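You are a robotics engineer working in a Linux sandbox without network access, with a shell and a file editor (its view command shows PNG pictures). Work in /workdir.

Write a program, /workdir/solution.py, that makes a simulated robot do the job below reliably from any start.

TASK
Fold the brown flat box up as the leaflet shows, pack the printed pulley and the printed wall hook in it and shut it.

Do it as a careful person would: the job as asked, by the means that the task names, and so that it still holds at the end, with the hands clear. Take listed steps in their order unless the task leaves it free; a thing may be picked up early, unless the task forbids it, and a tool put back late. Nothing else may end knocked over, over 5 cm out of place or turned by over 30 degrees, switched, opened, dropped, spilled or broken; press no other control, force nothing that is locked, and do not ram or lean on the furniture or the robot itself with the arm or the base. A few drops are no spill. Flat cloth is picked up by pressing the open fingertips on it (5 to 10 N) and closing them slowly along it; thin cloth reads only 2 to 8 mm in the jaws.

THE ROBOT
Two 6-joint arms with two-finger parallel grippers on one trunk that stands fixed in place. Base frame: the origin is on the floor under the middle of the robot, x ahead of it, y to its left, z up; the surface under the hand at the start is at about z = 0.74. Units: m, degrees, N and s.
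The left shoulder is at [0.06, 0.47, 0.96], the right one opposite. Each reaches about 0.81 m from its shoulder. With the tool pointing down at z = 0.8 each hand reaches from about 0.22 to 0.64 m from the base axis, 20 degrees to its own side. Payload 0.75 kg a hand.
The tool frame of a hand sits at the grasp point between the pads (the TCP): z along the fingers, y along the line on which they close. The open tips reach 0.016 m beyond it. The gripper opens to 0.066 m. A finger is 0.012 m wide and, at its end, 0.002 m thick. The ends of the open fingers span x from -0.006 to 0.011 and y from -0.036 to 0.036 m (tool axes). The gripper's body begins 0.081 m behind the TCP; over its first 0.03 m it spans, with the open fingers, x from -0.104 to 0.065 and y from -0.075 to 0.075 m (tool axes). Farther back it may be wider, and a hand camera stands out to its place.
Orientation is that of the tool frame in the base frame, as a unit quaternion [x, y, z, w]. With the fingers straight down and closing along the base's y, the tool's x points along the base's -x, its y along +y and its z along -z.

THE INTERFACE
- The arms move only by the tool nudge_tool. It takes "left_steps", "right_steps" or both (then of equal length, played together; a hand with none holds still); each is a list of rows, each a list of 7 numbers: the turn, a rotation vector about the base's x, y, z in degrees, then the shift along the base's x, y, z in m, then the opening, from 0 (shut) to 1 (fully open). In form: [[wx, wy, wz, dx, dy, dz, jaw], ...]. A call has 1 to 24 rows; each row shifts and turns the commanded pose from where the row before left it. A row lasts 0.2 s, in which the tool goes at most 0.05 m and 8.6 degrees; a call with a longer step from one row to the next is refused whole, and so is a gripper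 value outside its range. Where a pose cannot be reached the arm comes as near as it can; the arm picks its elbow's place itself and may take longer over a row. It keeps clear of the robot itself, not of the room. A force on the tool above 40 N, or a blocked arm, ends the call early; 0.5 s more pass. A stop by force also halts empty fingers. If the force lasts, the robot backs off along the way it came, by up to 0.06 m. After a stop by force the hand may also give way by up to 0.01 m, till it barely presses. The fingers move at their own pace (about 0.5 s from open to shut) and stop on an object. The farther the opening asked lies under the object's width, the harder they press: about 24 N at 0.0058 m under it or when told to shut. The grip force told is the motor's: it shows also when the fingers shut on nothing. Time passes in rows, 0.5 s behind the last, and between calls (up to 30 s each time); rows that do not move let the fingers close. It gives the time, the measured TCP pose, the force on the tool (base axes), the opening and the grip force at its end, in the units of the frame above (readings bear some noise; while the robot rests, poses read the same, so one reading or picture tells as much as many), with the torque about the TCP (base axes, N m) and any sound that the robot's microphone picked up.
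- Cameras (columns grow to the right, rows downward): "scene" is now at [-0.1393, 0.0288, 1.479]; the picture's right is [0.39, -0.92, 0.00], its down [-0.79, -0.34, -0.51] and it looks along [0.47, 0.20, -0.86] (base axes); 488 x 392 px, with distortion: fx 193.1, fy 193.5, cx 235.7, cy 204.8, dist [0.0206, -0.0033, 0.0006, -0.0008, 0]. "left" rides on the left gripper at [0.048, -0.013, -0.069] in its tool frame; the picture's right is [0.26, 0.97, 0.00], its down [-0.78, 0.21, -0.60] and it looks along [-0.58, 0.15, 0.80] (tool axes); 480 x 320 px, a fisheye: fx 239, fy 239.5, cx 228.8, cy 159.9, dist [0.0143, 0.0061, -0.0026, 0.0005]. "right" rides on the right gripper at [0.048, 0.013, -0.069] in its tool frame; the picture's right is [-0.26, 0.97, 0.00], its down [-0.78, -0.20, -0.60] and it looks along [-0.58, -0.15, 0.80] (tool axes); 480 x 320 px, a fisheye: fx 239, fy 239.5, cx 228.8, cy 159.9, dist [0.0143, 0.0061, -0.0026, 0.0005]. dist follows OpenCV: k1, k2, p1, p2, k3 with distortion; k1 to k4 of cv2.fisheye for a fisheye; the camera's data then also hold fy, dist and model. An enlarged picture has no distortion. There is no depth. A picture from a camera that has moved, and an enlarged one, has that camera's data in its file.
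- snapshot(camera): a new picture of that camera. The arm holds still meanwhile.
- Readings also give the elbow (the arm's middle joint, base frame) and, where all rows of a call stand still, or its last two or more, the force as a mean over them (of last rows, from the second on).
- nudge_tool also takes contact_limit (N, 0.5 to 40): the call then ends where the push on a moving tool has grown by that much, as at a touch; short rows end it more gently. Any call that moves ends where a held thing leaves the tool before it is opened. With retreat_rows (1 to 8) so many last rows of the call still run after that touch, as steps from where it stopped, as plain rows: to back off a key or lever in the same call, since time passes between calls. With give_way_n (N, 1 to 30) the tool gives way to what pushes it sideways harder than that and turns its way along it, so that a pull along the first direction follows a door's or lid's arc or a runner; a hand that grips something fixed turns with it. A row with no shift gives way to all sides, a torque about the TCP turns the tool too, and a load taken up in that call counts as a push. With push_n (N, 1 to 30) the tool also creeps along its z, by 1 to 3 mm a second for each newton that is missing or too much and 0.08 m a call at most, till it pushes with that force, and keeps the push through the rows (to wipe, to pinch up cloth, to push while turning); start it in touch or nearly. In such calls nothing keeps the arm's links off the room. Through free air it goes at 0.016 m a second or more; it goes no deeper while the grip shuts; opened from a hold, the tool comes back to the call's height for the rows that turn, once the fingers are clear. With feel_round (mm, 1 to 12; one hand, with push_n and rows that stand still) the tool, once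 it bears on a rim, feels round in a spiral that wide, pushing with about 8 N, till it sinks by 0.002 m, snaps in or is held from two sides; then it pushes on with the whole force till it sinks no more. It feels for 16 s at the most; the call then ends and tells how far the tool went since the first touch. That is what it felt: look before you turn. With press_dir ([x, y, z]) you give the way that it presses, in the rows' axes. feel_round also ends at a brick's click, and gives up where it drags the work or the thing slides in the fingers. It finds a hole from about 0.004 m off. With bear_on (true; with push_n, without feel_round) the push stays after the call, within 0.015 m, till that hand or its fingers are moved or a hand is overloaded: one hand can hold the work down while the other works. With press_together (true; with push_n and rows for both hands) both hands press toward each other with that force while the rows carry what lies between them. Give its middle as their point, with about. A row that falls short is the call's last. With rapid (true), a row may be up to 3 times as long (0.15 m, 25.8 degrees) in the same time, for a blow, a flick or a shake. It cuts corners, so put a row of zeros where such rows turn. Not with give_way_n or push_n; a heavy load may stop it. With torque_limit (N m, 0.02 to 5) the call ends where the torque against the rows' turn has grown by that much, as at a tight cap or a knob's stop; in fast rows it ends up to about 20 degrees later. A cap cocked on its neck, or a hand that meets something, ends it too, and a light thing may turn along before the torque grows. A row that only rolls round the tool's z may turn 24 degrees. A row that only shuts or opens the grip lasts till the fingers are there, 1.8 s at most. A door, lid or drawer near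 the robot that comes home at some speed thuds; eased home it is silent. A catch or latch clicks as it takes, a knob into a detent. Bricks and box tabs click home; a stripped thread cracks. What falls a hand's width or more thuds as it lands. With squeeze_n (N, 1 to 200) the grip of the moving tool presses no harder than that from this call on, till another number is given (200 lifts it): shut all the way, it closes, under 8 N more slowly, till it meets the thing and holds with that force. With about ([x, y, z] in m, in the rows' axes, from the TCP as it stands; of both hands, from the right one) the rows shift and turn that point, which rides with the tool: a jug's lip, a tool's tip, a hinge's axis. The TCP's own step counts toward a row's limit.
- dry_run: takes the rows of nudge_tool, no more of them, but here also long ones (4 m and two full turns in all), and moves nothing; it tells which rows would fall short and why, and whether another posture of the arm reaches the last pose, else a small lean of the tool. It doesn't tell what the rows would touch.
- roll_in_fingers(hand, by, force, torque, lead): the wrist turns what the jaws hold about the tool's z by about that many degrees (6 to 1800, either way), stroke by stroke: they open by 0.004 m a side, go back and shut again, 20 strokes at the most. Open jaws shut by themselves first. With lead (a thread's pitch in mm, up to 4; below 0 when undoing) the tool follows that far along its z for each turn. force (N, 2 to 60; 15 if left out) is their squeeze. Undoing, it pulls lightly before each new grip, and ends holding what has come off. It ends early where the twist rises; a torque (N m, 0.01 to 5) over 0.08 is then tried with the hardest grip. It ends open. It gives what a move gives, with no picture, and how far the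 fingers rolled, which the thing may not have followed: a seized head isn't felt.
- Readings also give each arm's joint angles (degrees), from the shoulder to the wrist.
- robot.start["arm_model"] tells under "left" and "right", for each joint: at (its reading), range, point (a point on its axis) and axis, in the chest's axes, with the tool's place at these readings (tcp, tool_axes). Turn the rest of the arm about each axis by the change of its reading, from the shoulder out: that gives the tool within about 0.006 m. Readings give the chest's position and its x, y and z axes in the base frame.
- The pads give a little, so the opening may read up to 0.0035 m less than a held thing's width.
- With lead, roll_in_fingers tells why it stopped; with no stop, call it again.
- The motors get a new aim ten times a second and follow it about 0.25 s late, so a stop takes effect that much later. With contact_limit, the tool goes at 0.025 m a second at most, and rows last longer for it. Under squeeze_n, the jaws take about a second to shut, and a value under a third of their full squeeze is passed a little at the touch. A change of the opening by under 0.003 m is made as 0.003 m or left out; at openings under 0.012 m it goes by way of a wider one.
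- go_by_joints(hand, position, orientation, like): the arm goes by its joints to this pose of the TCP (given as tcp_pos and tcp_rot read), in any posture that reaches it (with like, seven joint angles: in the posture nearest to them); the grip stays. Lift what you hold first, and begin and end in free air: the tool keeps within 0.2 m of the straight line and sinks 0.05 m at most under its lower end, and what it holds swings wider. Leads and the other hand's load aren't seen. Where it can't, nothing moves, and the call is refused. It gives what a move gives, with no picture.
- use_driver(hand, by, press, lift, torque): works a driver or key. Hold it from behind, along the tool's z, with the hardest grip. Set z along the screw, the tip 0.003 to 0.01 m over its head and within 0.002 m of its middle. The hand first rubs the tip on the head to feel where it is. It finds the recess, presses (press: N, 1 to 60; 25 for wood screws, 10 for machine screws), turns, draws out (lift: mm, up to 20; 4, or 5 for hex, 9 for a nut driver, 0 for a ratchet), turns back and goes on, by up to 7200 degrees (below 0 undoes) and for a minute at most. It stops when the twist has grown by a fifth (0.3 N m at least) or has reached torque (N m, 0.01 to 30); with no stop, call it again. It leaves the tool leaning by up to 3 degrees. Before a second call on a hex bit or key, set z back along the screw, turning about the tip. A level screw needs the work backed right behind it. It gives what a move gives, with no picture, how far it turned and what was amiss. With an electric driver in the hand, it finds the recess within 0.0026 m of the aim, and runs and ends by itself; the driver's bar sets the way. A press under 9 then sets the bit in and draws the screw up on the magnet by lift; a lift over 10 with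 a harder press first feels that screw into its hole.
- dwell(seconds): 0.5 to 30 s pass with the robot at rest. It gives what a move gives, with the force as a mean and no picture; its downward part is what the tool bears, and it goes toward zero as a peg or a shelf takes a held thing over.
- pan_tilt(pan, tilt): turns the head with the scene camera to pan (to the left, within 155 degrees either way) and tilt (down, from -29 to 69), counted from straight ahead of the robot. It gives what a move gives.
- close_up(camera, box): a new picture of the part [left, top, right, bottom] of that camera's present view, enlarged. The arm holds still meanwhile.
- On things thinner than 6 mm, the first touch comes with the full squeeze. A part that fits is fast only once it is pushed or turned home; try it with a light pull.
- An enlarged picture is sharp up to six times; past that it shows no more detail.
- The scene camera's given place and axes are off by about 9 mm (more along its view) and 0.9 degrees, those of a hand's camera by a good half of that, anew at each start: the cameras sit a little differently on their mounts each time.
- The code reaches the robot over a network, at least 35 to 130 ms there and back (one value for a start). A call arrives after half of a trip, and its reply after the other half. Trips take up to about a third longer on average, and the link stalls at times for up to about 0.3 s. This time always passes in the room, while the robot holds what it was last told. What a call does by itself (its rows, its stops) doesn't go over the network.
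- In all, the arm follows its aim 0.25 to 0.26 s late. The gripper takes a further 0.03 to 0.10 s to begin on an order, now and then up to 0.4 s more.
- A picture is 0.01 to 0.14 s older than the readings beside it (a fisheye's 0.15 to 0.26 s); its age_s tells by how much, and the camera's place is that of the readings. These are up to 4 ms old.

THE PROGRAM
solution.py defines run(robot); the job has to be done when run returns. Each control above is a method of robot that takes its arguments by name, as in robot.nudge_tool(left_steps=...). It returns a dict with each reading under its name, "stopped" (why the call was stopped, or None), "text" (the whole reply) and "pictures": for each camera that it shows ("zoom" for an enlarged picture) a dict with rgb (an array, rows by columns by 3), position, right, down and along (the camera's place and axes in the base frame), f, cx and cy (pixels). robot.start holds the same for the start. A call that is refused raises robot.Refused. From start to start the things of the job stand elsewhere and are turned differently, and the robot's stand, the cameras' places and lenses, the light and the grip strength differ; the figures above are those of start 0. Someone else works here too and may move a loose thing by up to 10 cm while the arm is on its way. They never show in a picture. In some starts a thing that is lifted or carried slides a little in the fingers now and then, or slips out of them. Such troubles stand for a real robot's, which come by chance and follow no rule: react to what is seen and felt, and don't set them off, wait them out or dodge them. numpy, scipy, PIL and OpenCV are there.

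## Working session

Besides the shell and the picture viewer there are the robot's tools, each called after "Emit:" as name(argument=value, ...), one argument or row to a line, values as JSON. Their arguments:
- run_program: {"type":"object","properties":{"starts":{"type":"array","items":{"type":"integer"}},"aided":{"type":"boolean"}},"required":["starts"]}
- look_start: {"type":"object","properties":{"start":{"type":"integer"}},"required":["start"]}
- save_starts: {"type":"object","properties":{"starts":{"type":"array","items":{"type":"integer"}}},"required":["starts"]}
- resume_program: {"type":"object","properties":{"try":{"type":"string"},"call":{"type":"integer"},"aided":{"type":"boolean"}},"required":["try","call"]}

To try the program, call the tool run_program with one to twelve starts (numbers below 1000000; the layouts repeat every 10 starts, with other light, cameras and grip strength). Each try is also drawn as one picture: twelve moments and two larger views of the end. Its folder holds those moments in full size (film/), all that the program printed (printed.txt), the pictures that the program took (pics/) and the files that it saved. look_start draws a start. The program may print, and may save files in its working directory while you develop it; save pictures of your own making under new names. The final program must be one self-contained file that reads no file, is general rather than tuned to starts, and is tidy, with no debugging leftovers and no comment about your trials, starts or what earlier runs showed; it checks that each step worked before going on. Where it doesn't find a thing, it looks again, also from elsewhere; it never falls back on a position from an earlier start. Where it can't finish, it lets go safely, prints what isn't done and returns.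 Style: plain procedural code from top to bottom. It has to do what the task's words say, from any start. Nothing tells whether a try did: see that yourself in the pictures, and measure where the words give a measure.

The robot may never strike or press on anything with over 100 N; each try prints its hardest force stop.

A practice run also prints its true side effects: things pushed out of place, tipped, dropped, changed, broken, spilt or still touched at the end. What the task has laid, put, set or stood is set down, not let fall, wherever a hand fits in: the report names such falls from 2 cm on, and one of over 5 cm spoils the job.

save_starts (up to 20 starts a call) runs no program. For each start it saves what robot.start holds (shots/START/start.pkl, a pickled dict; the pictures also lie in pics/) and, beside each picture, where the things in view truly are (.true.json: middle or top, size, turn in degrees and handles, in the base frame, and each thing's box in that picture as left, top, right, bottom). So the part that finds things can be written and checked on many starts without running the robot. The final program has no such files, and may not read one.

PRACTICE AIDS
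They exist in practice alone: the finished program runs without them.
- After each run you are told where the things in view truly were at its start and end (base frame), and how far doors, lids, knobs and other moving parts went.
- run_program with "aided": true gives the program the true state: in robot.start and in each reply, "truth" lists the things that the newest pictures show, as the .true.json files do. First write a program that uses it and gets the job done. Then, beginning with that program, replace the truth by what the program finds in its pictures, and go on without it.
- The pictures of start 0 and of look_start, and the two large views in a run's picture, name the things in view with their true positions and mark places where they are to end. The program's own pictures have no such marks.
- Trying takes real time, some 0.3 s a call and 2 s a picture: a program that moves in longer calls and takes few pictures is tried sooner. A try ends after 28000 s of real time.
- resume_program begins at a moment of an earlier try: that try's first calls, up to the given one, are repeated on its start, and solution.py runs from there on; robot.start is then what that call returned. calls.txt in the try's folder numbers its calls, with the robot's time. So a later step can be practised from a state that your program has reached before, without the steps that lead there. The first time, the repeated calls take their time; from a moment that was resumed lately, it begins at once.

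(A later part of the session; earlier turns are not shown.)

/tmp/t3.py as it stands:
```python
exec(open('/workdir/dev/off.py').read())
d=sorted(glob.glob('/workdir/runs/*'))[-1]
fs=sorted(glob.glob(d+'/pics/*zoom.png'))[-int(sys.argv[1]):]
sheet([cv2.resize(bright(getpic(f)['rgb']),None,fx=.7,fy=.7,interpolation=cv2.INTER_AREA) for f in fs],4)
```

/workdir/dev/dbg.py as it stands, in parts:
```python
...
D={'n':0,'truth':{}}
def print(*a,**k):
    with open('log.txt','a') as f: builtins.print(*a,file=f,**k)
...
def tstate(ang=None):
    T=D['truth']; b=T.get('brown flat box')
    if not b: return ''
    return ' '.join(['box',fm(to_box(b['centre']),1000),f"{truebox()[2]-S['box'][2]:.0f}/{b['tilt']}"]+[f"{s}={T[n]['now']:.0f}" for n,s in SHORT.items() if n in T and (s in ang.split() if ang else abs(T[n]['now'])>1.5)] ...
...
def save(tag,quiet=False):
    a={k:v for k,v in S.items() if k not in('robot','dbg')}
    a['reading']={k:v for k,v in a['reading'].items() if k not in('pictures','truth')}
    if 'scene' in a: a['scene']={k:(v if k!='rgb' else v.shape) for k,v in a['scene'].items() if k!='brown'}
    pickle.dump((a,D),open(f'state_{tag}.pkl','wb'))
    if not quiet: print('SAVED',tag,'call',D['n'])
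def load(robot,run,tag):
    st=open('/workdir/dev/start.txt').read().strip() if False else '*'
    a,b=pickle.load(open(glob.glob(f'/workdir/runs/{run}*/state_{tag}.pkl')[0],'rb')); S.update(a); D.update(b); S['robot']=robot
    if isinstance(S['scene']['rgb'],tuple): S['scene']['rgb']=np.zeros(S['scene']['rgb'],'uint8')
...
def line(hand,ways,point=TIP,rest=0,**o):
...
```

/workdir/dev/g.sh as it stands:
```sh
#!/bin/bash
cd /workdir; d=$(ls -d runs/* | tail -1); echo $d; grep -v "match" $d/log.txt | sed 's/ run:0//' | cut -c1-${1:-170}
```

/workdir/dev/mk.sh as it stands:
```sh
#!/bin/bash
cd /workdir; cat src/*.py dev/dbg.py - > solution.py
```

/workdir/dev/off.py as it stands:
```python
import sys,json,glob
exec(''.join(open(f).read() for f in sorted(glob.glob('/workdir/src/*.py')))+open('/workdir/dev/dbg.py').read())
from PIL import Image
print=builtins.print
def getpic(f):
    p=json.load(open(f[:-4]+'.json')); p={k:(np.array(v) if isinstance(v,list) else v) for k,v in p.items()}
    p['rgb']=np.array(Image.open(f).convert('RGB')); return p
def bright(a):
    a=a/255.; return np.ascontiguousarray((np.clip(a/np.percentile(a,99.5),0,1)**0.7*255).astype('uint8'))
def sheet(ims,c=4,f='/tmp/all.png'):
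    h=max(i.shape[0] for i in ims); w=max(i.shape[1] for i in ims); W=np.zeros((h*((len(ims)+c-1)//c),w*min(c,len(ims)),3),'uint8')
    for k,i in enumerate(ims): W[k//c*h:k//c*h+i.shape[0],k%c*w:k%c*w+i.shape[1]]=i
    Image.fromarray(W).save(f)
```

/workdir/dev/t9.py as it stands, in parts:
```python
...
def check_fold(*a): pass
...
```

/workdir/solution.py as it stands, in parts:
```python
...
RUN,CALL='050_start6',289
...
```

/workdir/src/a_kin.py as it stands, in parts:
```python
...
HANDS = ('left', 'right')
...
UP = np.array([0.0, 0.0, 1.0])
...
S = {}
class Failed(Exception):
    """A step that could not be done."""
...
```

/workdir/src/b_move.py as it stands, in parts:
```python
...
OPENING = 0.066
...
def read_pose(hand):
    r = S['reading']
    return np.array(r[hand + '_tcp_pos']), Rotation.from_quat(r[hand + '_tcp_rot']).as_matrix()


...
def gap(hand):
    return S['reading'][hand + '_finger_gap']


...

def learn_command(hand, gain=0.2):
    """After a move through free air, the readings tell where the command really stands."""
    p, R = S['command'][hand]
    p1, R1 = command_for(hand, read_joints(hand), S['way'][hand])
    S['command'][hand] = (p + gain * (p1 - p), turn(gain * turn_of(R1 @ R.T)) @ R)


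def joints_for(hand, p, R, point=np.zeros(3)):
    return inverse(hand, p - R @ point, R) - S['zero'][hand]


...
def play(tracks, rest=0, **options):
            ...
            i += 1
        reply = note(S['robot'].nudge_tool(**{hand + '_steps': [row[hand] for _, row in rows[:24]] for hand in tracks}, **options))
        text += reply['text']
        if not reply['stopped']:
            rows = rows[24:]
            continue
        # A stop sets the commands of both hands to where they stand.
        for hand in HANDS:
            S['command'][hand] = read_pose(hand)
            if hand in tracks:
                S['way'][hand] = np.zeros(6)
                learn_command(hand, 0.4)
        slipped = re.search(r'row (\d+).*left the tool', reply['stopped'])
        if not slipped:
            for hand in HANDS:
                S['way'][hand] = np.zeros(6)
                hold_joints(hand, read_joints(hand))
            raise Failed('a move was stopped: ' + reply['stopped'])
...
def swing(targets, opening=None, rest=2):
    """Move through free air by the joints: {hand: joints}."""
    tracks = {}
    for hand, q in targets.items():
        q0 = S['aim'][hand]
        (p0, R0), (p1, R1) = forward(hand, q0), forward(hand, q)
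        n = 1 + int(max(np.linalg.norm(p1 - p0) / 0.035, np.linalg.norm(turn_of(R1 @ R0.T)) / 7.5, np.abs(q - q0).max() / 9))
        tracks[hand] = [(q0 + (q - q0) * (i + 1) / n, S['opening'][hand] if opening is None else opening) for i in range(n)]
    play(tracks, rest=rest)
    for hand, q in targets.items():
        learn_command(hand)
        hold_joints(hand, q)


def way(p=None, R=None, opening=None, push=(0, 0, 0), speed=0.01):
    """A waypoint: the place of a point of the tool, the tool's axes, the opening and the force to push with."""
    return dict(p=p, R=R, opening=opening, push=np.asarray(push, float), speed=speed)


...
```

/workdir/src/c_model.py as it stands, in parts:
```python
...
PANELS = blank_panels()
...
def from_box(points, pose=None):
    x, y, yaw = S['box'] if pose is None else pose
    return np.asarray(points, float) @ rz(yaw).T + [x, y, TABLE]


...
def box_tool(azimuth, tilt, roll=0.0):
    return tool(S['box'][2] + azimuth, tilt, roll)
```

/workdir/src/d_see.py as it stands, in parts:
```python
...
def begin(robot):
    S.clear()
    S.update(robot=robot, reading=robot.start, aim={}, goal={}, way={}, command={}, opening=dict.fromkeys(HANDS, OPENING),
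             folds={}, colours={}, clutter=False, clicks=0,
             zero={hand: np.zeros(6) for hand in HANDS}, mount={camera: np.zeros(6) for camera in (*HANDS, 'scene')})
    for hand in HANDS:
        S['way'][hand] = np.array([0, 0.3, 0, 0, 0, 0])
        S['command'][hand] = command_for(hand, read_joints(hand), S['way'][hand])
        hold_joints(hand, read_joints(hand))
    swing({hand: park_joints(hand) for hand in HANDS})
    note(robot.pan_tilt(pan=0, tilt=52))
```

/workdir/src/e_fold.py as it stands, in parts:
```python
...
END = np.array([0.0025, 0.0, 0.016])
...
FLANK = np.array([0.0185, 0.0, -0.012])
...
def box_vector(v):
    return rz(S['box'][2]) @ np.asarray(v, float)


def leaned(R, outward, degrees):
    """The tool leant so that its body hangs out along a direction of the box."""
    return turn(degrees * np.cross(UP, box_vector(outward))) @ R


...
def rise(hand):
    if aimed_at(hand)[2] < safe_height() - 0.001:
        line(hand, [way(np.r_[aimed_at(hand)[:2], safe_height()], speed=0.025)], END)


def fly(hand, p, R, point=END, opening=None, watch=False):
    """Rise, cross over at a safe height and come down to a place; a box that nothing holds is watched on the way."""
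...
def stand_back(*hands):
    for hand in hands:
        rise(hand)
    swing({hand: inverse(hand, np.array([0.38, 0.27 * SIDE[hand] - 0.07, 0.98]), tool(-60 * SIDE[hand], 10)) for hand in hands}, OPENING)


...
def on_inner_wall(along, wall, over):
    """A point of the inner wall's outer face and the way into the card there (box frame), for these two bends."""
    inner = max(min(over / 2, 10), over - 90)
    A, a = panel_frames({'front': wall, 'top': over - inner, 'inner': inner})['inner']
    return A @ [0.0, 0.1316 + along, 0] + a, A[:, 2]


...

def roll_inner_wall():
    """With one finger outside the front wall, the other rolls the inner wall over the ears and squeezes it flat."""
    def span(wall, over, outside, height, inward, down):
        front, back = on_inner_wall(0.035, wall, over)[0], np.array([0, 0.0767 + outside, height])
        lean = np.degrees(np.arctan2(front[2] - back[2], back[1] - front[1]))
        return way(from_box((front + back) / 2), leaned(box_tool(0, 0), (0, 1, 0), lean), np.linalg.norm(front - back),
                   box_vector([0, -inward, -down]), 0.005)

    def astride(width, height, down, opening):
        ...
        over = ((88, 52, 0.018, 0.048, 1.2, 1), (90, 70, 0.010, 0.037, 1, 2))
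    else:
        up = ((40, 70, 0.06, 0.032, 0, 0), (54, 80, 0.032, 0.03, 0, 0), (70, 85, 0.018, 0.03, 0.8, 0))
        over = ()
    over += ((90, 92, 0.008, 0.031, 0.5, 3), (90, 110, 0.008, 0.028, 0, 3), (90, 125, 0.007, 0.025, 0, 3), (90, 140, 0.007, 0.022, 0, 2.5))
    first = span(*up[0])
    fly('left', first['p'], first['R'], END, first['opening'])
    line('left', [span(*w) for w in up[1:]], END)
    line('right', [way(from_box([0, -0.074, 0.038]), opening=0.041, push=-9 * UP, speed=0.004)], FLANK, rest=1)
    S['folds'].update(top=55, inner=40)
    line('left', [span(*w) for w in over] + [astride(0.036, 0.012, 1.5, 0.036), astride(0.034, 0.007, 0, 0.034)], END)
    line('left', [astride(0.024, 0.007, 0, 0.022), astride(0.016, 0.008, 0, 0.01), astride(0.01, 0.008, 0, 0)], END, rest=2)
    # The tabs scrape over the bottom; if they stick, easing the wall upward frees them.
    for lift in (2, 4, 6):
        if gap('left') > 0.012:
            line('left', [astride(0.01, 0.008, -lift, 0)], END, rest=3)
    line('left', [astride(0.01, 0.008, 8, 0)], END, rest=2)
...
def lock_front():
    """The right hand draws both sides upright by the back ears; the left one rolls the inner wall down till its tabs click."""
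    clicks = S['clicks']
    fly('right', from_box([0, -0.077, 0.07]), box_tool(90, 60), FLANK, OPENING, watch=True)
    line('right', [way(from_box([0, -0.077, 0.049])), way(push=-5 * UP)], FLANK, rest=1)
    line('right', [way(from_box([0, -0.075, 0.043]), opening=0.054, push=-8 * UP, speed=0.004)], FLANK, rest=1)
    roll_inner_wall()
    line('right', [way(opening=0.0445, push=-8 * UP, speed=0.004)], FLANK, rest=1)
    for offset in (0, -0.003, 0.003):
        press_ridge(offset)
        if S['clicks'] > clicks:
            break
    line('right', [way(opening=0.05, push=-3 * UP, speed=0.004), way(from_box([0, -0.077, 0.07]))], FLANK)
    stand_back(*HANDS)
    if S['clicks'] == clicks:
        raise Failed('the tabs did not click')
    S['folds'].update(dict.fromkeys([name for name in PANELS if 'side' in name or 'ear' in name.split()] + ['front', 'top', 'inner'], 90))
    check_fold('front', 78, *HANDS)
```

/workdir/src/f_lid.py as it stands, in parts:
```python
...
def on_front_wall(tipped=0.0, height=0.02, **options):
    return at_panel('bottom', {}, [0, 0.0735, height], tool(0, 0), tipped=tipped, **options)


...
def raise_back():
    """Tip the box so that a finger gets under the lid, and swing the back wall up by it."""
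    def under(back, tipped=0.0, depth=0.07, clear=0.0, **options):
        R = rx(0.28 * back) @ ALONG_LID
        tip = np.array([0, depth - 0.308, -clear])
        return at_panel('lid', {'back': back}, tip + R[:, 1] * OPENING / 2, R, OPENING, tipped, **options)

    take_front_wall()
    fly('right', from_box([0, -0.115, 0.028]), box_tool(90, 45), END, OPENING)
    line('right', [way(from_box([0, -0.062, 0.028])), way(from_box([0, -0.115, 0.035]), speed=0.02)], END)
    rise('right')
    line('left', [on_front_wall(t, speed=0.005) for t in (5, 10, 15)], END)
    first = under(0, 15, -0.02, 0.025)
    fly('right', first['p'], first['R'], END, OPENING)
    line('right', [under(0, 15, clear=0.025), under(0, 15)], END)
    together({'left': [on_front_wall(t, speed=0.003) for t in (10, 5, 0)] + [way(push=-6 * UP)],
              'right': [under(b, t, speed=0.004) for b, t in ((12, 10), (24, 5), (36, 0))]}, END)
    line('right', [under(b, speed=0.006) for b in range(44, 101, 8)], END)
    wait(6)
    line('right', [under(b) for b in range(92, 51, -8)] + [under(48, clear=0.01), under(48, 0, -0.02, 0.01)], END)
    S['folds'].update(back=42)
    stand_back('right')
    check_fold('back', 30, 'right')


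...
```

```bash
cd /workdir; awk '/Trying to lock/{f=1} f' runs/050_start6/log.txt | grep -v match | head -40 | cut -c1-170; python3 - <<'E'
def sub(f,a,b):
    s=open(f).read(); assert s.count(a)==1,(f,a,s.count(a)); open(f,'w').write(s.replace(a,b))
sub('src/e_fold.py',"opening=0.041, push=-9","opening=0.049, push=-9")
sub('src/e_fold.py',"""    line('right', [way(opening=0.0445, push=-8 * UP, speed=0.004)], FLANK, rest=1)
""","")
sub('src/e_fold.py',"opening=0.054, push=-8","opening=0.055, push=-8")
sub('src/e_fold.py',"[way(opening=0.05, push=-3 * UP, speed=0.004), way(from_box([0, -0.077, 0.07]))]","[way(speed=0.004), way(from_box([0, -0.074, 0.07]))]")
sub('src/f_lid.py',"    rise('right')\n    line('left', [on_front_wall(t","    stand_back('right')\n    line('left', [on_front_wall(t")
sub('src/b_move.py','''def learn_command(hand, gain=0.2):
    """After a move through free air, the readings tell where the command really stands."""
''','''def learn_command(hand, gain):
    """After a move through free air, the readings tell where the command really stands."""
''')
sub('src/b_move.py','''            S['command'][hand] = read_pose(hand)
''','''            S['command'][hand], S['doubt'][hand] = read_pose(hand), 0.9
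''')
sub('src/b_move.py','''        learn_command(hand)
''','''        learn_command(hand, S['doubt'].pop(hand, 0.2))
''')
sub('src/d_see.py',"command={}, ","command={}, doubt={}, ")
sub('dev/dbg.py',"S.update(a); D.update(b);","S.update(a); S.setdefault('doubt',{}); D.update(b);")
E
```

```text
Trying to lock the front wall: the tabs did not click.
313 located [0.423 0.080 0.157] None box [3 1 1] -0/0 sN=80 sF=79 fN=78 fF=78 bN=88 bF=88 F=48 T=36 I=67 t=563
318 lock_front:4 r [-0 -76 47] e [-0 1 -2] F [6 3 11] g64/0 box [3 1 1] -0/0
319 lock_front:5 r [-0 -73 42] e [-0 2 -1] F [-6 -7 18] g52/0 box [3 1 1] -0/0 sN=89 sF=87 fN=86 fF=84 bN=92 bF=92
322 roll_inner_wall:20 l [1 76 49] e [1 0 0] F [-0 3 -9] g53/0 box [3 1 1] -0/0 fF=86 F=62
323 roll_inner_wall:21 r [-1 -72 37] e [-1 2 -1] F [-6 -6 20] g40/0 box [3 1 1] -0/0 sN=92 sF=92 fN=89 fF=89 bN=94
324 roll_inner_wall:23 l [0 63 8] e [0 1 1] F [1 1 6] g36/8 box [3 1 1] -0/0 F=83 T=28 I=105
325 roll_inner_wall:24 l [-2 67 8] e [-2 -7 -0] F [10 -14 -3] g35/18 box [2 5 1] 1/0 bN=90 bF=88 T=23 I=111
326 roll_inner_wall:28 l [-2 67 8] e [-2 -7 0] F [2 -7 -5] g35/20 box [2 5 2] 1/0
327 roll_inner_wall:28 l [-1 67 10] e [-1 -6 2] F [-3 -3 -6] g35/20 box [2 6 3] 1/1
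328 roll_inner_wall:28 l [-1 67 12] e [-1 -7 4] F [-3 -1 -6] g35/20 box [3 6 3] -0/1
329 roll_inner_wall:29 l [-3 69 5] e [-3 -4 -3] F [1 -7 11] g32/19 box [2 7 1] 1/0 bN=87 bF=85 F=85 T=18 I=119
   ! 330 ["left hand out of reach, approached as far as the arm can: row 1 (row 1: the arm can't take"]
330 roll_inner_wall:30 l [-3 69 4] e [-3 -4 -4] F [2 -2 -1] g32/18 box [1 7 1] 1/0 T=21 I=117
331 roll_inner_wall:31 l [-6 70 62] e [-6 -3 -13] F [3 -7 -19] g44/22 box [-3 21 31] 1/22 bN=86 F=74 T=28 I=96 B=22
332 lock_front:7 r [-4 -69 36] e [-4 5 -2] F [6 8 1] g42/0 box [-3 21 32] 1/23 sF=90 bF=84
   ! 333 ['stopped in row 9 (left hand): the arm was blocked; the commanded pose is now the measured ']
Trying to lock the front wall: a move was stopped: stopped in row 9 (left hand): the arm was blocked; the commanded pose is now the measured one.
   ! 334 ['stopped in row 5 (left hand): the held thing left the tool; the commanded pose is now the ']
335 back_off:6 r [-8 -79 71] e [3 2 6] F [12 12 -10] g64/0 box [-2 20 1] -25/0 sN=77 sF=73 fN=78 fF=76 bN=75 bF=71 F=54 T=17 I=69 B=5
336 rise:2 r [-7 -79 117] e [3 2 7] F [11 9 -8] g64/0 box [-2 20 1] -25/0
338 back_off:6 l [27 80 154] e [4 -3 8] F [1 0 -8] g66/0 box [-2 20 1] -25/0
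341 located [0.426 0.097 -25.296] None box [-6 1 1] 0/0 sN=77 sF=73 fN=78 fF=76 bN=75 bF=71 F=54 T=17 I=69 B=5 t=614
354 rise:2 l [6 14 114] e [2 -2 4] F [1 -1 -9] g8/0 box [4 5 1] -9/0 B=2
355 rise:2 r [6 -184 112] e [1 2 2] F [-1 -2 -8] g9/0 box [4 5 1] -9/0
357 located [0.425 0.088 -8.917] None box [-1 2 1] -0/0 sN=77 sF=73 fN=78 fF=76 bN=75 bF=71 F=52 T=17 I=68 B=2 t=633
370 rise:2 l [4 13 111] e [2 -1 1] F [-0 0 -8] g8/0 box [4 3 1] -3/0
371 rise:2 r [5 -184 110] e [1 1 -0] F [-0 -2 -10] g7/0 box [4 3 1] -3/0
373 located [0.424 0.086 -2.779] None box [-0 2 1] -0/0 sN=77 sF=73 fN=78 fF=76 bN=75 bF=71 F=52 T=17 I=68 B=2 t=651
378 lock_front:4 r [-1 -77 46] e [-1 -0 -3] F [-5 -4 12] g65/0 box [1 3 2] -0/0 sF=75 F=52
379 lock_front:5 r [1 -75 41] e [1 0 -2] F [-11 -13 19] g52/0 box [2 4 1] 1/0 sN=84 sF=82 fN=82 fF=81 F=50
382 roll_inner_wall:20 l [2 78 51] e [2 2 3] F [-3 5 -6] g54/3 box [3 5 1] 1/0 fN=86 fF=85 F=66 I=67
383 roll_inner_wall:21 r [1 -75 35] e [1 -1 -3] F [-9 -13 20] g39/0 box [3 4 2] -0/0 sN=92 sF=91 fN=89 fF=89 T=18
384 roll_inner_wall:23 l [4 65 11] e [4 4 4] F [1 3 8] g35/4 box [4 4 1] -0/0 F=86 T=32 I=106
385 roll_inner_wall:24 l [-1 70 7] e [-1 -3 -1] F [14 -15 -10] g30/18 box [0 7 2] 2/0 bF=66 F=88 T=17 I=127
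386 roll_inner_wall:28 l [-0 70 8] e [-0 -3 0] F [-2 -0 -10] g30/18 box [0 7 2] 2/1
387 roll_inner_wall:28 l [1 71 10] e [1 -3 2] F [-3 -1 -12] g30/19 box [1 8 3] 2/1 bN=73
388 roll_inner_wall:28 l [2 71 11] e [2 -3 3] F [-3 -1 -14] g30/19 box [2 8 4] 1/2
389 roll_inner_wall:29 l [-1 76 2] e [-1 3 -6] F [-2 3 10] g21/20 box [0 9 1] 2/0 bN=71 bF=62 F=90 T=30 I=129
390 roll_inner_wall:30 l [-1 76 2] e [-1 3 -6] F [-2 2 1] g21/20 box [0 9 2] 2/0
```

```bash
cd /workdir; ls runs/050_start6 | grep -v state_; grep -rl "out of reach" runs/*/log.txt | head -20; grep -h "out of reach" runs/*/log.txt | cut -c1-200 | head; sed -n 328,333p runs/050_start6/calls.txt | cut -c1-400; grep -h "can't take" -r runs/050_start6 --include=*.txt --include=*.json | cut -c1-600 | head -3; python3 - <<'E'
import pickle
a,b=pickle.load(open('/workdir/runs/050_start6/state_330.pkl','rb')); print(a['reading']['text']); print(a['reading']['stopped'])
E
```

```text
calls.txt
film
film.png
log.txt
pics
printed.txt
solution.py
runs/009_start13/log.txt
runs/050_start6/log.txt
   ! 58 ['left hand out of reach, approached as far as the arm can: row 9 (row 9: joint 6 at its end (1 is at the shoulder); short by 0.001 m and 4.0 degrees)']
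   ! 60 ['left hand out of reach, approached as far as the arm can: row 1 (row 1: joint 6 at its end (1 is at the shoulder); short by 0.018 m and 4.0 degrees)']
   ! 69 ['left hand out of reach, approached as far as the arm can: row 1 (row 1: joint 6 at its end (1 is at the shoulder); short by 0.017 m and 3.0 degrees)']
   ! 70 ['left hand out of reach, approached as far as the arm can: row 1 (row 1: joint 6 at its end (1 is at the shoulder); short by 0.009 m and 2.0 degrees)']
   ! 80 ['left hand out of reach, approached as far as the arm can: row 1 (row 1: joint 6 at its end (1 is at the shoulder); short by 0.003 m and 3.0 degrees)']
   ! 97 ["left hand out of reach, approached as far as the arm can: row 1 (row 1: the arm can't take that pose from this posture; short by 0.009 m and 4.0 degrees)"]
   ! 102 ['left hand out of reach, approached as far as the arm can: row 10 (row 10: joint 6 at its end (1 is at the shoulder); short by 0.003 m and 3.0 degrees)']
   ! 103 ['left hand out of reach, approached as far as the arm can: row 1 (row 1: joint 2 at its end (1 is at the shoulder); short by 0.015 m and 2.0 degrees)']
   ! 104 ['left hand out of reach, approached as far as the arm can: row 2 (row 2: joint 6 at its end (1 is at the shoulder); short by 0.008 m and 3.0 degrees)']
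   ! 113 ['left hand out of reach, approached as far as the arm can: row 2 (row 2: joint 6 at its end (1 is at the shoulder); short by 0.04 m and 3.0 degrees)']
328 589.6 s nudge_tool
329 592.7 s nudge_tool
330 594.3 s nudge_tool
331 599.5 s nudge_tool
332 600.4 s nudge_tool
333 602.6 s nudge_tool
   ! 330 ["left hand out of reach, approached as far as the arm can: row 1 (row 1: the arm can't take"]
clock: 594.3
left_tcp_pos: [0.4245, 0.1488, 0.7626]
left_tcp_rot: [-0.02, 1.0, -0.01, -0.005]
left_force: [2.5, -2.1, -1.2]
left_mean force: [2.32, -2.17, -0.18]
left_wrist_torque: [0.5, 0.08, 0.07]
left_finger_gap: 0.0325
left_grasp_force: 18.3
left_joint angles: [40.9, 42.0, 0.0, 85.0, 1.6, 52.7, 42.2]
left_elbow: [0.2449, 0.3101, 1.143]
left hand out of reach, approached as far as the arm can: row 1 (row 1: the arm can't take that pose from this posture; short by 0.0 m and 3.0 degrees)
right_tcp_pos: [0.4301, 0.0284, 0.7887]
right_tcp_rot: [-0.59, 0.628, 0.361, 0.357]
right_force: [-2.5, -0.9, 18.3]
right_mean force: [-2.78, -1.51, 17.96]
right_wrist_torque: [-0.34, 0.23, -0.1]
right_finger_gap: 0.0394
right_grasp_force: 0.0
right_joint angles: [41.5, 52.5, 0.0, 81.9, 96.1, 40.1, -123.5]
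right_elbow: [0.2651, -0.2881, 1.095]
left joints allow a turn about the tool's z of: [210.0, -130.0]
chest position: [-0.0002, -0.0001, 0.9598]
chest axes: [[1.0, 0.0, 0.0002], [0.0, 1.0, 0.0001], [-0.0002, -0.0001, 1.0]]
head pan, tilt: [0.1, 52.0]
None
```

```bash
cd /workdir; cat > /tmp/exp.py <<'E'
def span(wall, over, outside, height, inward, down, along=0.035):
    front, back = on_inner_wall(along, wall, over)[0], np.array([0, 0.0767 + outside, height])
    lean = np.degrees(np.arctan2(front[2] - back[2], back[1] - front[1]))
    return way(from_box((front + back) / 2), leaned(box_tool(0, 0), (0, 1, 0), lean), np.linalg.norm(front - back),
               box_vector([0, -inward, -down]), 0.005)
def astride(width, height, down, opening):
    return way(from_box([0, 0.0785 - width / 2, height]), box_tool(0, 0), opening, -down * UP, 0.004)
def run(robot):
    load(robot,RUN,CALL); D['ang']='F T I sN sF'; D['film']=('run',); D['at']=(0,0.06,0.08)
    line('right', [way(from_box([0, -0.074, 0.038]), opening=0.049, push=-9 * UP, speed=0.004)], FLANK, rest=1)
    first=span(40, 70, 0.06, 0.032, 0, 0)
    fly('left', first['p'], first['R'], END, first['opening'])
    ws=[(54, 80, 0.032, 0.03, 0, 0), (70, 80, 0.018, 0.03, 0.8, 0),(88,80,0.008,0.031,1.2,0,0.03),(90, 100, 0.008, 0.031, 0.5, 2,0.028), (90, 115, 0.008, 0.028, 0, 3,0.031), (90, 128, 0.007, 0.025, 0, 3,0.034), (90, 140, 0.007, 0.022, 0, 2.5,0.037)]
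    for w in [span(*w) for w in ws] + [astride(0.036, 0.012, 1.5, 0.036), astride(0.034, 0.007, 0, 0.034)]:
        line('left',[w],END)
    line('left', [astride(0.024, 0.007, 0, 0.022), astride(0.016, 0.008, 0, 0.01), astride(0.01, 0.008, 0, 0)], END, rest=2)
    line('left', [astride(0.01, 0.008, 8, 0)], END, rest=2)
    line('left', [astride(0.01, 0.008, 8, 0.008)], END, rest=4)
    line('left', [astride(0.01, 0.008, 2, 0.02), astride(0.01, 0.008, 0, 0.03), astride(0.01, 0.075, 0, 0.03)], END)
E
(echo "RUN,CALL='050_start6',319"; cat /tmp/exp.py) | dev/mk.sh
```

```text
(no output)
```

Emit:
resume_program(
  try="050_start6",
  call=319,
  aided=true,
)

```text
start 6: the program ran to its end; ended at 600 s after 30 calls; force stops 0; side effects: print box inner is still touched; print box right back ear is still touched; print box left back ear is still touched; picture: runs/057_start6/film.png
truly, at the start (base frame, m): brown flat box middle [0.434, 0.014, 0.741], turned 170.0 degrees; printed pulley middle [0.653, 0.134, 0.749], turned 99.0 degrees; brown flat box inside top [0.434, 0.012, 0.743], turned 170.0 degrees; printed wall hook middle [0.566, -0.216, 0.749], turned -100.0 degrees; brown flat box lid middle [0.4, -0.18, 0.741], turned to 0.0 degrees (shut 90.0, open 0.0); brown flat box lid flap middle [0.384, -0.269, 0.741], turned to 0.0 degrees (shut 90.0, open 0.0); brown flat box right lid wing middle [0.306, -0.166, 0.741], turned to 0.0 degrees (shut 90.0, open 0.0); planet gear middle [0.385, 0.695, 0.752], turned 101.0 degrees; brown flat box left lid wing middle [0.494, -0.199, 0.741], turned to 0.0 degrees (shut 90.0, open 0.0); brown flat box back wall middle [0.417, -0.086, 0.741], turned to -0.0 degrees (shut 90.0, open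 0.0); planet gear middle [0.41, 0.772, 0.752], turned 112.0 degrees; brown flat box right back ear middle [0.313, -0.067, 0.741], turned to 0.0 degrees (shut 90.0, open 0.0); brown flat box left back ear middle [0.521, -0.103, 0.741], turned to 0.0 degrees (shut 90.0, open 0.0); sun gear middle [0.385, 0.535, 0.769], turned -83.0 degrees; brown flat box right side middle [0.33, 0.032, 0.741], turned to -0.0 degrees (shut 90.0, open 0.0); ring gear middle [0.56, 0.715, 0.748], turned -90.0 degrees
truly, at the end (base frame, m): brown flat box middle [0.423, 0.096, 0.781], turned -179.0 degrees; printed pulley middle [0.653, 0.134, 0.749], turned 99.0 degrees; brown flat box inside top [0.423, 0.093, 0.781], turned -179.0 degrees; brown flat box front wall middle [0.422, 0.149, 0.842], turned to 88.2 degrees (shut 90.0, open 0.0); brown flat box inner wall middle [0.422, 0.133, 0.841], turned to 114.5 degrees (shut 90.0, open 0.0); brown flat box wall top middle [0.422, 0.134, 0.864], turned to 40.3 degrees (shut 90.0, open 0.0); brown flat box back wall middle [0.425, 0.006, 0.741], turned to 31.1 degrees (shut 90.0, open 0.0); brown flat box left front ear middle [0.473, 0.148, 0.839], turned to 89.6 degrees (shut 90.0, open 0.0); brown flat box right front ear middle [0.37, 0.146, 0.839], turned to 89.6 degrees (shut 90.0, open 0.0); brown flat box left back ear middle [0.478, 0.021, 0.762], turned to 87.5 degrees (shut 90.0, open 0.0); brown flat box right back ear middle [0.371, 0.019, 0.762], turned to 87.6 degrees (shut 90.0, open 0.0); brown flat box left side middle [0.504, 0.085, 0.802], turned to 91.6 degrees (shut 90.0, open 0.0); brown flat box right side middle [0.342, 0.082, 0.802], turned to 91.7 degrees (shut 90.0, open 0.0); brown flat box lid middle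 [0.427, -0.09, 0.742], turned to 0.0 degrees (shut 90.0, open 0.0); brown flat box right lid wing middle [0.332, -0.095, 0.742], turned to 0.8 degrees (shut 90.0, open 0.0); pin cap middle [0.375, 0.345, 0.746], turned 90.0 degrees
truly, parts that move: brown flat box lid turns from 90 (shut) to 0 (open) degrees: 0 at the start, -0.3 to 0 on the way, 0 at the end; brown flat box lid flap turns from 90 (shut) to 0 (open) degrees: 0 at the start, 0 to 0.4 on the way, 0.4 at the end; brown flat box right lid wing turns from 90 (shut) to 0 (open) degrees: 0 at the start, 0 to 0.8 on the way, 0.8 at the end; brown flat box left lid wing turns from 90 (shut) to 0 (open) degrees: 0 at the start, 0 to 0 on the way, 0 at the end; brown flat box back wall turns from 90 (shut) to 0 (open) degrees: -0 at the start, -0 to 31.1 on the way, 31.1 at the end; brown flat box right back ear turns from 90 (shut) to 0 (open) degrees: 0 at the start, 0 to 97.9 on the way, 87.6 at the end; brown flat box left back ear turns from 90 (shut) to 0 (open) degrees: 0 at the start, 0 to 96.8 on the way, 87.5 at the end; brown flat box right side turns from 90 (shut) to 0 (open) degrees: -0 at the start, -0 to 92 on the way, 91.7 at the end
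```

```bash
cd /workdir; dev/g.sh; python3 /tmp/t3.py 14
```

```text
runs/057_start6
320 r [-0 -71 39] e [-0 3 1] F [-12 -10 21] g47/0 box [3 1 1] -0/0 sN=92.0 sF=91.3 fN=88 fF=88 bN=96 bF=95 F=47.7 T=36.0 I=66.6
324 l [1 93 52] e [1 -0 1] F [-11 3 7] g53/0 box [3 1 1] -0/0 sN=92.0 sF=91.4 F=47.7 T=36.0 I=66.6
326 l [1 77 50] e [1 0 0] F [0 2 -8] g53/1 box [3 1 1] -0/0 sN=92.0 sF=91.5 F=62.5 T=35.9 I=66.5
328 l [1 65 47] e [1 1 1] F [1 2 -7] g50/1 box [3 1 1] -0/0 sN=92.0 sF=91.6 bN=97 F=77.8 T=35.9 I=66.5
330 l [0 64 38] e [0 1 -1] F [-6 6 5] g45/1 box [3 1 1] -0/0 sN=92.0 sF=91.6 bF=96 F=77.7 T=40.3 I=74.7
332 l [0 64 32] e [0 1 -1] F [-10 9 6] g45/0 box [3 1 1] -0/0 sN=92.0 sF=91.6 F=76.5 T=43.4 I=82.0
334 l [-0 63 27] e [-0 0 -1] F [-10 9 5] g42/1 box [3 1 1] -0/0 sN=92.0 sF=91.7 F=81.6 T=39.4 I=92.9
336 l [0 65 20] e [0 0 -2] F [-12 10 3] g38/0 box [3 1 1] -0/0 sN=92.0 sF=91.7 F=85.5 T=47.7 I=95.9
338 l [0 62 11] e [0 2 -1] F [-11 12 6] g36/2 box [3 1 1] -0/0 sN=92.0 sF=91.7 F=85.0 T=46.0 I=95.6
340 l [1 63 9] e [1 1 2] F [1 1 8] g35/2 box [3 1 1] -0/0 sN=92.0 sF=91.8 F=85.7 T=46.4 I=95.5
342 l [-3 70 3] e [-3 -3 -5] F [16 -18 -13] g21/21 box [1 3 2] 2/1 sN=92.0 sF=91.9 bF=94 F=90.0 T=31.0 I=128.8
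344 l [-4 70 2] e [-4 -3 -6] F [-7 1 8] g21/21 box [1 3 1] 2/0 sN=92.0 sF=91.9 F=90.0 T=31.4 I=128.5
   ! 346 ["left hand out of reach, approached as far as the arm can: row 1 (row 1: the arm can't take"]
346 l [-4 70 2] e [-4 -3 -6] F [3 -2 0] g21/20 box [1 3 1] 2/0 sN=92.0 sF=91.9 F=90.0 T=31.4 I=128.5
348 l [-3 69 67] e [-3 -4 -8] F [2 -6 -15] g31/3 box [-0 16 41] 1/31 sN=91.8 sF=91.6 bN=88 bF=88 F=88.2 T=40.3 I=114.5 B=31
```

View /tmp/all.png

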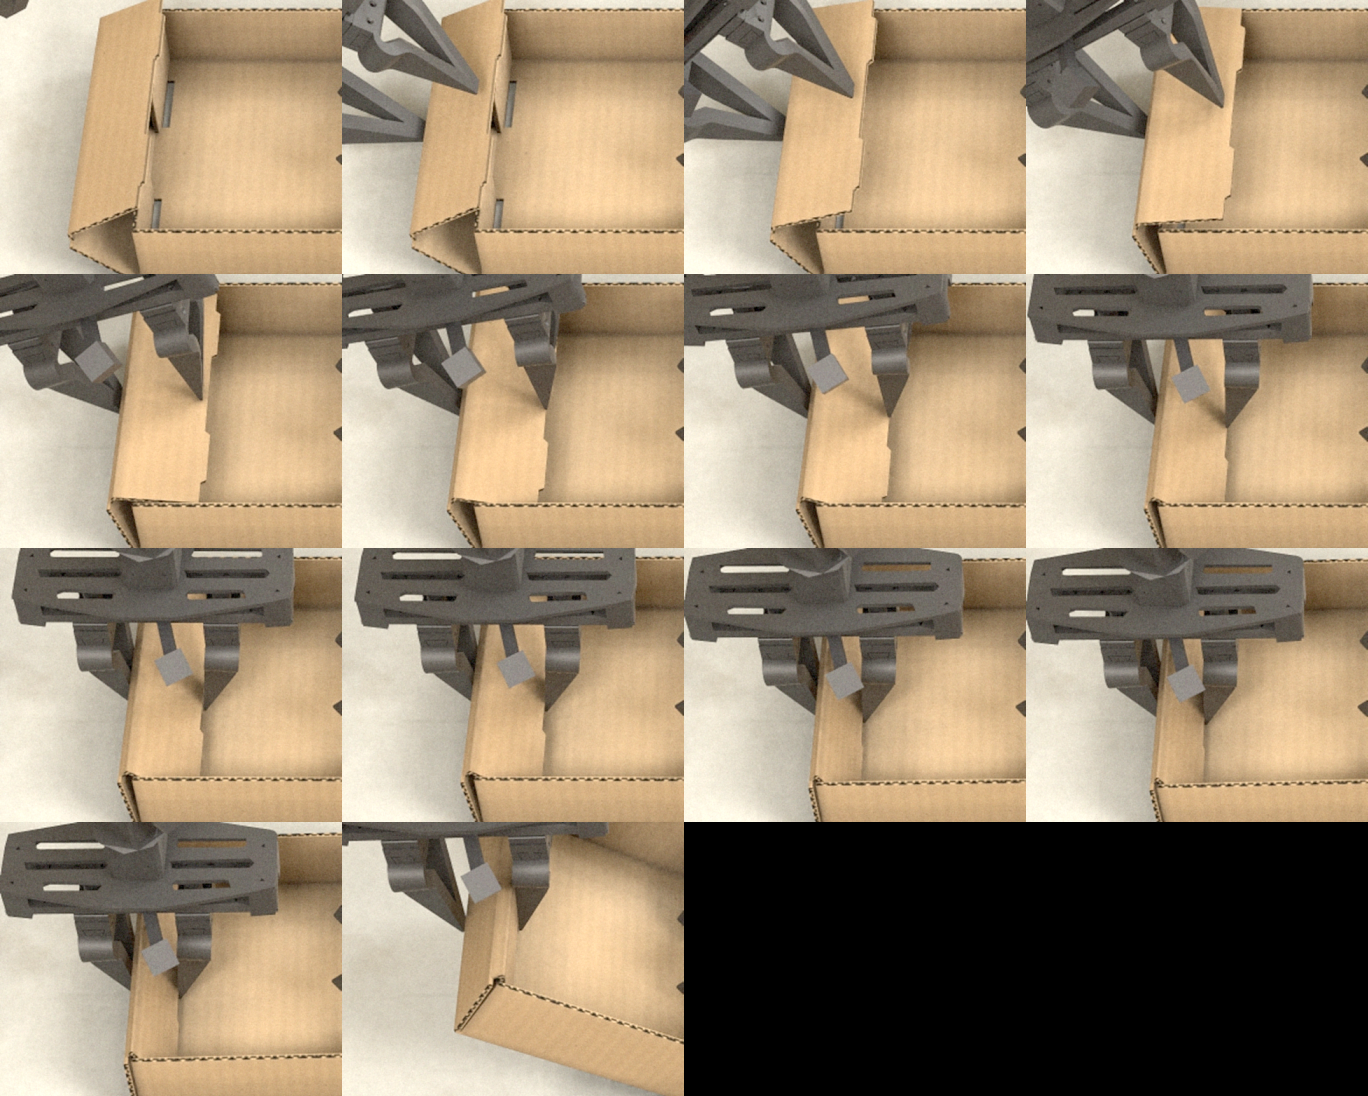

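```bash
cd /workdir; python3 - <<'E'
s=open('src/e_fold.py').read()
a=s.index("def roll_inner_wall"); 
s=s[:a]+'''def bear_on_back_ears(height, opening, force):
    """Pressing on the back ears draws both sides upright."""
    line('right', [way(from_box([0, -0.075, height]), opening=opening, push=-force * UP, speed=0.004)], FLANK, rest=1)


def roll_inner_wall():
    """With one finger outside the front wall, the other rolls the inner wall over the ears and squeezes it flat."""
    def span(wall, over, outside, height, inward, down, along=0.035):
        front, back = on_inner_wall(along, wall, over)[0], np.array([0, 0.0767 + outside, height])
        lean = np.degrees(np.arctan2(front[2] - back[2], back[1] - front[1]))
        return way(from_box((front + back) / 2), leaned(box_tool(0, 0), (0, 1, 0), lean), np.linalg.norm(front - back),
                   box_vector([0, -inward, -down]), 0.005)

    def astride(width, height, down, opening):
        return way(from_box([0, 0.0785 - width / 2, height]), box_tool(0, 0), opening, -down * UP, 0.004)

    if S['folds']['top'] < 40:
        up = ((42, 34, 0.092, 0.050, 0, 0), (56, 40, 0.068, 0.054, 0.3, 0), (70, 45, 0.044, 0.055, 0.8, 0))
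        over = ((88, 52, 0.018, 0.048, 1.2, 1), (90, 70, 0.010, 0.037, 1, 2, 0.034), (90, 92, 0.008, 0.031, 0.5, 3, 0.034))
        outside = 0.007
    else:
        up = ((40, 70, 0.06, 0.032, 0, 0), (54, 70, 0.032, 0.03, 0, 0), (70, 70, 0.016, 0.03, 0.8, 0, 0.03))
        over = ((90, 70, 0.002, 0.031, 2, 0, 0.027), (90, 100, 0.002, 0.031, 2, 1, 0.028))
        outside = 0.002
    first = span(*up[0])
    fly('left', first['p'], first['R'], END, first['opening'])
    line('left', [span(*w) for w in up[1:]], END)
    bear_on_back_ears(0.04, 0.047, 7)
    S['folds'].update(top=55, inner=40)
    line('left', [span(*w) for w in over], END)
    # The inner wall only just fits between the sides, so they are left free to give way.
    bear_on_back_ears(0.044, 0.05, 0)
    line('left', [span(90, 110, outside, 0.028, 0, 3), span(90, 125, outside, 0.025, 0, 3, 0.036), span(90, 140, outside, 0.022, 0, 2.5, 0.037),
                  astride(0.036, 0.012, 1.5, 0.036), astride(0.034, 0.007, 0, 0.034)], END)
    line('left', [astride(0.024, 0.007, 0, 0.022), astride(0.016, 0.008, 0, 0.01), astride(0.01, 0.008, 0, 0)], END, rest=2)
    # The tabs scrape over the bottom; if they stick, easing the wall upward frees them.
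    for lift in (2, 4, 6):
        if gap('left') > 0.012:
            line('left', [astride(0.01, 0.008, -lift, 0)], END, rest=3)
    if gap('left') > 0.012:
        line('left', [astride(0.03, 0.008, 2, OPENING), astride(0.03, 0.075, 0, OPENING)], END)
        raise Failed('the inner wall jammed')
    line('left', [astride(0.01, 0.008, 8, 0)], END, rest=2)
    line('left', [astride(0.01, 0.008, 8, 0.008)], END, rest=4)
    bear_on_back_ears(0.041, 0.05, 4)
    line('left', [astride(0.01, 0.008, 2, 0.02), astride(0.01, 0.008, 0, 0.045), astride(0.01, 0.075, 0, 0.045)], END)
    learn_command('left', 0.8)


def press_ridge(offset=0.0):
    """Press the front wall's top down with both fingertips."""
    swing({'left': joints_for('left', from_box([0, 0.0705 + offset, 0.07]), box_tool(-90, 0), END)}, 0.05)
    learn_command('left', 0.8)
    line('left', [way(from_box([0, 0.0705 + offset, 0.052]), speed=0.005), way(push=-18 * UP, speed=0.005)], END, rest=10)
    line('left', [way(from_box([0, 0.0705 + offset, 0.07]))], END)


def lock_front():
    """The right hand draws both sides upright; the left one rolls the inner wall down and presses till its tabs click."""
    clicks = S['clicks']
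    fly('right', from_box([0, -0.077, 0.07]), box_tool(90, 60), FLANK, OPENING, watch=True)
    line('right', [way(from_box([0, -0.077, 0.049])), way(push=-5 * UP)], FLANK, rest=1)
    bear_on_back_ears(0.043, 0.055, 8)
    roll_inner_wall()
    for offset in (0, -0.003, 0.003):
        press_ridge(offset)
        if S['clicks'] > clicks:
            break
    line('right', [way(speed=0.004), way(from_box([0, -0.074, 0.07]))], FLANK)
    stand_back(*HANDS)
    if S['clicks'] == clicks:
        raise Failed('the tabs did not click')
    S['folds'].update(dict.fromkeys([name for name in PANELS if 'side' in name or 'ear' in name.split()] + ['front', 'top', 'inner'], 90))
    check_fold('front', 78, *HANDS)
'''
open('src/e_fold.py','w').write(s)
E
cat > /tmp/exp.py <<'E'
def run(robot):
    load(robot,RUN,CALL); D['ang']='F T I sN sF'; D['quiet']=('fly','stand_back','let_go','rise'); save(CALL,True)
    try: lock_front()
    except Failed as e: print('FAILED',e)
    print(tstate())
E
(echo "RUN,CALL='050_start6',313"; cat /tmp/exp.py) | dev/mk.sh
```

```text
(no output)
```

Emit:
resume_program(
  try="050_start6",
  call=313,
  aided=true,
)

```text
start 6: the program ran to its end; ended at 600 s after 19 calls; force stops 0; side effects: none; picture: runs/058_start6/film.png
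truly, at the start (base frame, m): brown flat box middle [0.434, 0.014, 0.741], turned 170.0 degrees; printed pulley middle [0.653, 0.134, 0.749], turned 99.0 degrees; brown flat box inside top [0.434, 0.012, 0.743], turned 170.0 degrees; printed wall hook middle [0.566, -0.216, 0.749], turned -100.0 degrees; brown flat box lid middle [0.4, -0.18, 0.741], turned to 0.0 degrees (shut 90.0, open 0.0); brown flat box lid flap middle [0.384, -0.269, 0.741], turned to 0.0 degrees (shut 90.0, open 0.0); brown flat box right lid wing middle [0.306, -0.166, 0.741], turned to 0.0 degrees (shut 90.0, open 0.0); planet gear middle [0.385, 0.695, 0.752], turned 101.0 degrees; brown flat box left lid wing middle [0.494, -0.199, 0.741], turned to 0.0 degrees (shut 90.0, open 0.0); brown flat box back wall middle [0.417, -0.086, 0.741], turned to -0.0 degrees (shut 90.0, open 0.0); planet gear middle [0.41, 0.772, 0.752], turned 112.0 degrees; brown flat box right back ear middle [0.313, -0.067, 0.741], turned to 0.0 degrees (shut 90.0, open 0.0); brown flat box left back ear middle [0.521, -0.103, 0.741], turned to 0.0 degrees (shut 90.0, open 0.0); sun gear middle [0.385, 0.535, 0.769], turned -83.0 degrees; brown flat box right side middle [0.33, 0.032, 0.741], turned to -0.0 degrees (shut 90.0, open 0.0); ring gear middle [0.56, 0.715, 0.748], turned -90.0 degrees
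truly, at the end (base frame, m): brown flat box middle [0.428, 0.07, 0.741], turned -179.0 degrees; printed pulley middle [0.653, 0.134, 0.749], turned 99.0 degrees; brown flat box inside top [0.428, 0.069, 0.743], turned -179.0 degrees; printed wall hook middle [0.569, -0.217, 0.749], turned -104.0 degrees; brown flat box inner wall middle [0.427, 0.153, 0.795], turned to 72.2 degrees (shut 90.0, open 0.0); brown flat box wall top middle [0.427, 0.175, 0.784], turned to 34.7 degrees (shut 90.0, open 0.0); brown flat box front wall middle [0.427, 0.161, 0.761], turned to 53.9 degrees (shut 90.0, open 0.0); brown flat box right back ear middle [0.371, -0.005, 0.77], turned to 87.5 degrees (shut 90.0, open 0.0); brown flat box left back ear middle [0.489, -0.003, 0.77], turned to 88.0 degrees (shut 90.0, open 0.0); brown flat box right front ear middle [0.37, 0.148, 0.77], turned to 80.5 degrees (shut 90.0, open 0.0); brown flat box left front ear middle [0.485, 0.149, 0.77], turned to 80.2 degrees (shut 90.0, open 0.0); brown flat box back wall middle [0.43, -0.03, 0.741], turned to 0.0 degrees (shut 90.0, open 0.0); brown flat box right side middle [0.343, 0.069, 0.765], turned to 80.2 degrees (shut 90.0, open 0.0); brown flat box left side middle [0.514, 0.072, 0.765], turned to 79.8 degrees (shut 90.0, open 0.0); brown flat box lid middle [0.431, -0.126, 0.741], turned to -0.0 degrees (shut 90.0, open 0.0); brown flat box right lid wing middle [0.336, -0.13, 0.742], turned to 0.8 degrees (shut 90.0, open 0.0)
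truly, parts that move: brown flat box lid turns from 90 (shut) to 0 (open) degrees: 0 at the start, -0.7 to 0 on the way, -0 at the end; brown flat box lid flap turns from 90 (shut) to 0 (open) degrees: 0 at the start, 0 to 0.4 on the way, 0.4 at the end; brown flat box right lid wing turns from 90 (shut) to 0 (open) degrees: 0 at the start, 0 to 0.8 on the way, 0.8 at the end; brown flat box left lid wing turns from 90 (shut) to 0 (open) degrees: 0 at the start, 0 to 0.4 on the way, 0.4 at the end; brown flat box back wall turns from 90 (shut) to 0 (open) degrees: -0 at the start, -1.2 to 0.3 on the way, 0 at the end; brown flat box right back ear turns from 90 (shut) to 0 (open) degrees: 0 at the start, 0 to 97.1 on the way, 87.5 at the end; brown flat box left back ear turns from 90 (shut) to 0 (open) degrees: 0 at the start, 0 to 96.2 on the way, 88 at the end; brown flat box right side turns from 90 (shut) to 0 (open) degrees: -0 at the start, -0 to 92 on the way, 80.2 at the end
```

```bash
cd /workdir; dev/g.sh; (echo "RUN,CALL='050_start6',280"; cat /tmp/exp.py) | dev/mk.sh
```

```text
runs/058_start6
318 lock_front:4 r [-1 -77 47] e [-1 0 -2] F [0 -1 13] g64/0 box [3 1 1] -0/0 sN=80.9 sF=79.9 F=48.1 T=36.0 I=66.6
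319 bear_on_back_ears:2 r [-0 -74 42] e [-0 1 -1] F [-10 -11 19] g53/0 box [3 1 1] -0/0 sN=88.4 sF=86.8 fN=86 fF=84 bN=91 bF=90 F=47.8 T=36.0 I=66.6
322 roll_inner_wall:21 l [1 80 52] e [1 1 1] F [-1 4 -8] g50/0 box [3 1 1] -0/0 sN=88.7 sF=87.0 fN=88 fF=87 F=65.1 T=35.9 I=66.5
323 bear_on_back_ears:2 r [-1 -73 39] e [-1 2 -1] F [-12 -9 18] g46/0 box [3 1 1] -0/0 sN=92.0 sF=91.1 fF=89 F=66.2 T=35.9 I=66.5
324 roll_inner_wall:24 l [2 60 41] e [2 -0 2] F [-12 10 4] g39/1 box [3 1 2] -0/0 sN=92.0 sF=91.3 fN=90 bN=93 bF=92 F=90.0 T=36.4 I=66.9
325 bear_on_back_ears:2 r [-0 -72 42] e [-0 3 -2] F [4 3 -8] g51/0 box [3 -5 1] -0/0 sN=86.0 sF=84.8 F=82.9 T=38.9 I=70.8
326 roll_inner_wall:27 l [1 62 8] e [1 0 1] F [-0 -1 4] g35/5 box [4 0 2] 1/1 sN=86.2 sF=86.2 bN=87 bF=88 F=87.4 T=45.2 I=95.7
327 roll_inner_wall:29 l [-1 75 5] e [-1 2 -3] F [13 -12 -8] g23/22 box [2 9 5] 1/1 sN=86.7 sF=86.7 bF=86 F=89.9 T=36.6 I=120.3
328 roll_inner_wall:33 l [-0 75 5] e [-0 2 -3] F [3 -3 -12] g23/21 box [3 9 6] 1/1 sN=86.8 sF=86.8 F=90.0 T=35.2 I=121.9
329 roll_inner_wall:33 l [2 74 7] e [2 0 -1] F [0 1 -12] g23/21 box [4 8 7] 1/1 sN=86.9 sF=86.9 bF=88 F=90.0 T=34.7 I=122.6
330 roll_inner_wall:33 l [3 72 11] e [3 -1 3] F [8 -8 -12] g23/21 box [6 6 10] 1/1 sN=86.9 sF=87.0 bN=91 bF=91 F=90.0 T=34.6 I=123.2
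332 roll_inner_wall:35 l [-1 62 74] e [-1 -1 -1] F [0 0 -8] g66/0 box [5 -10 1] 1/0 sN=80.2 sF=79.8 fN=80 fF=80 bN=88 bF=88 F=53.9 T=34.7 I=72.2
FAILED the inner wall jammed
box [5 -10 1] 1/0 sN=80 sF=80 fN=80 fF=80 bN=88 bF=88 F=54 T=35 I=72
```

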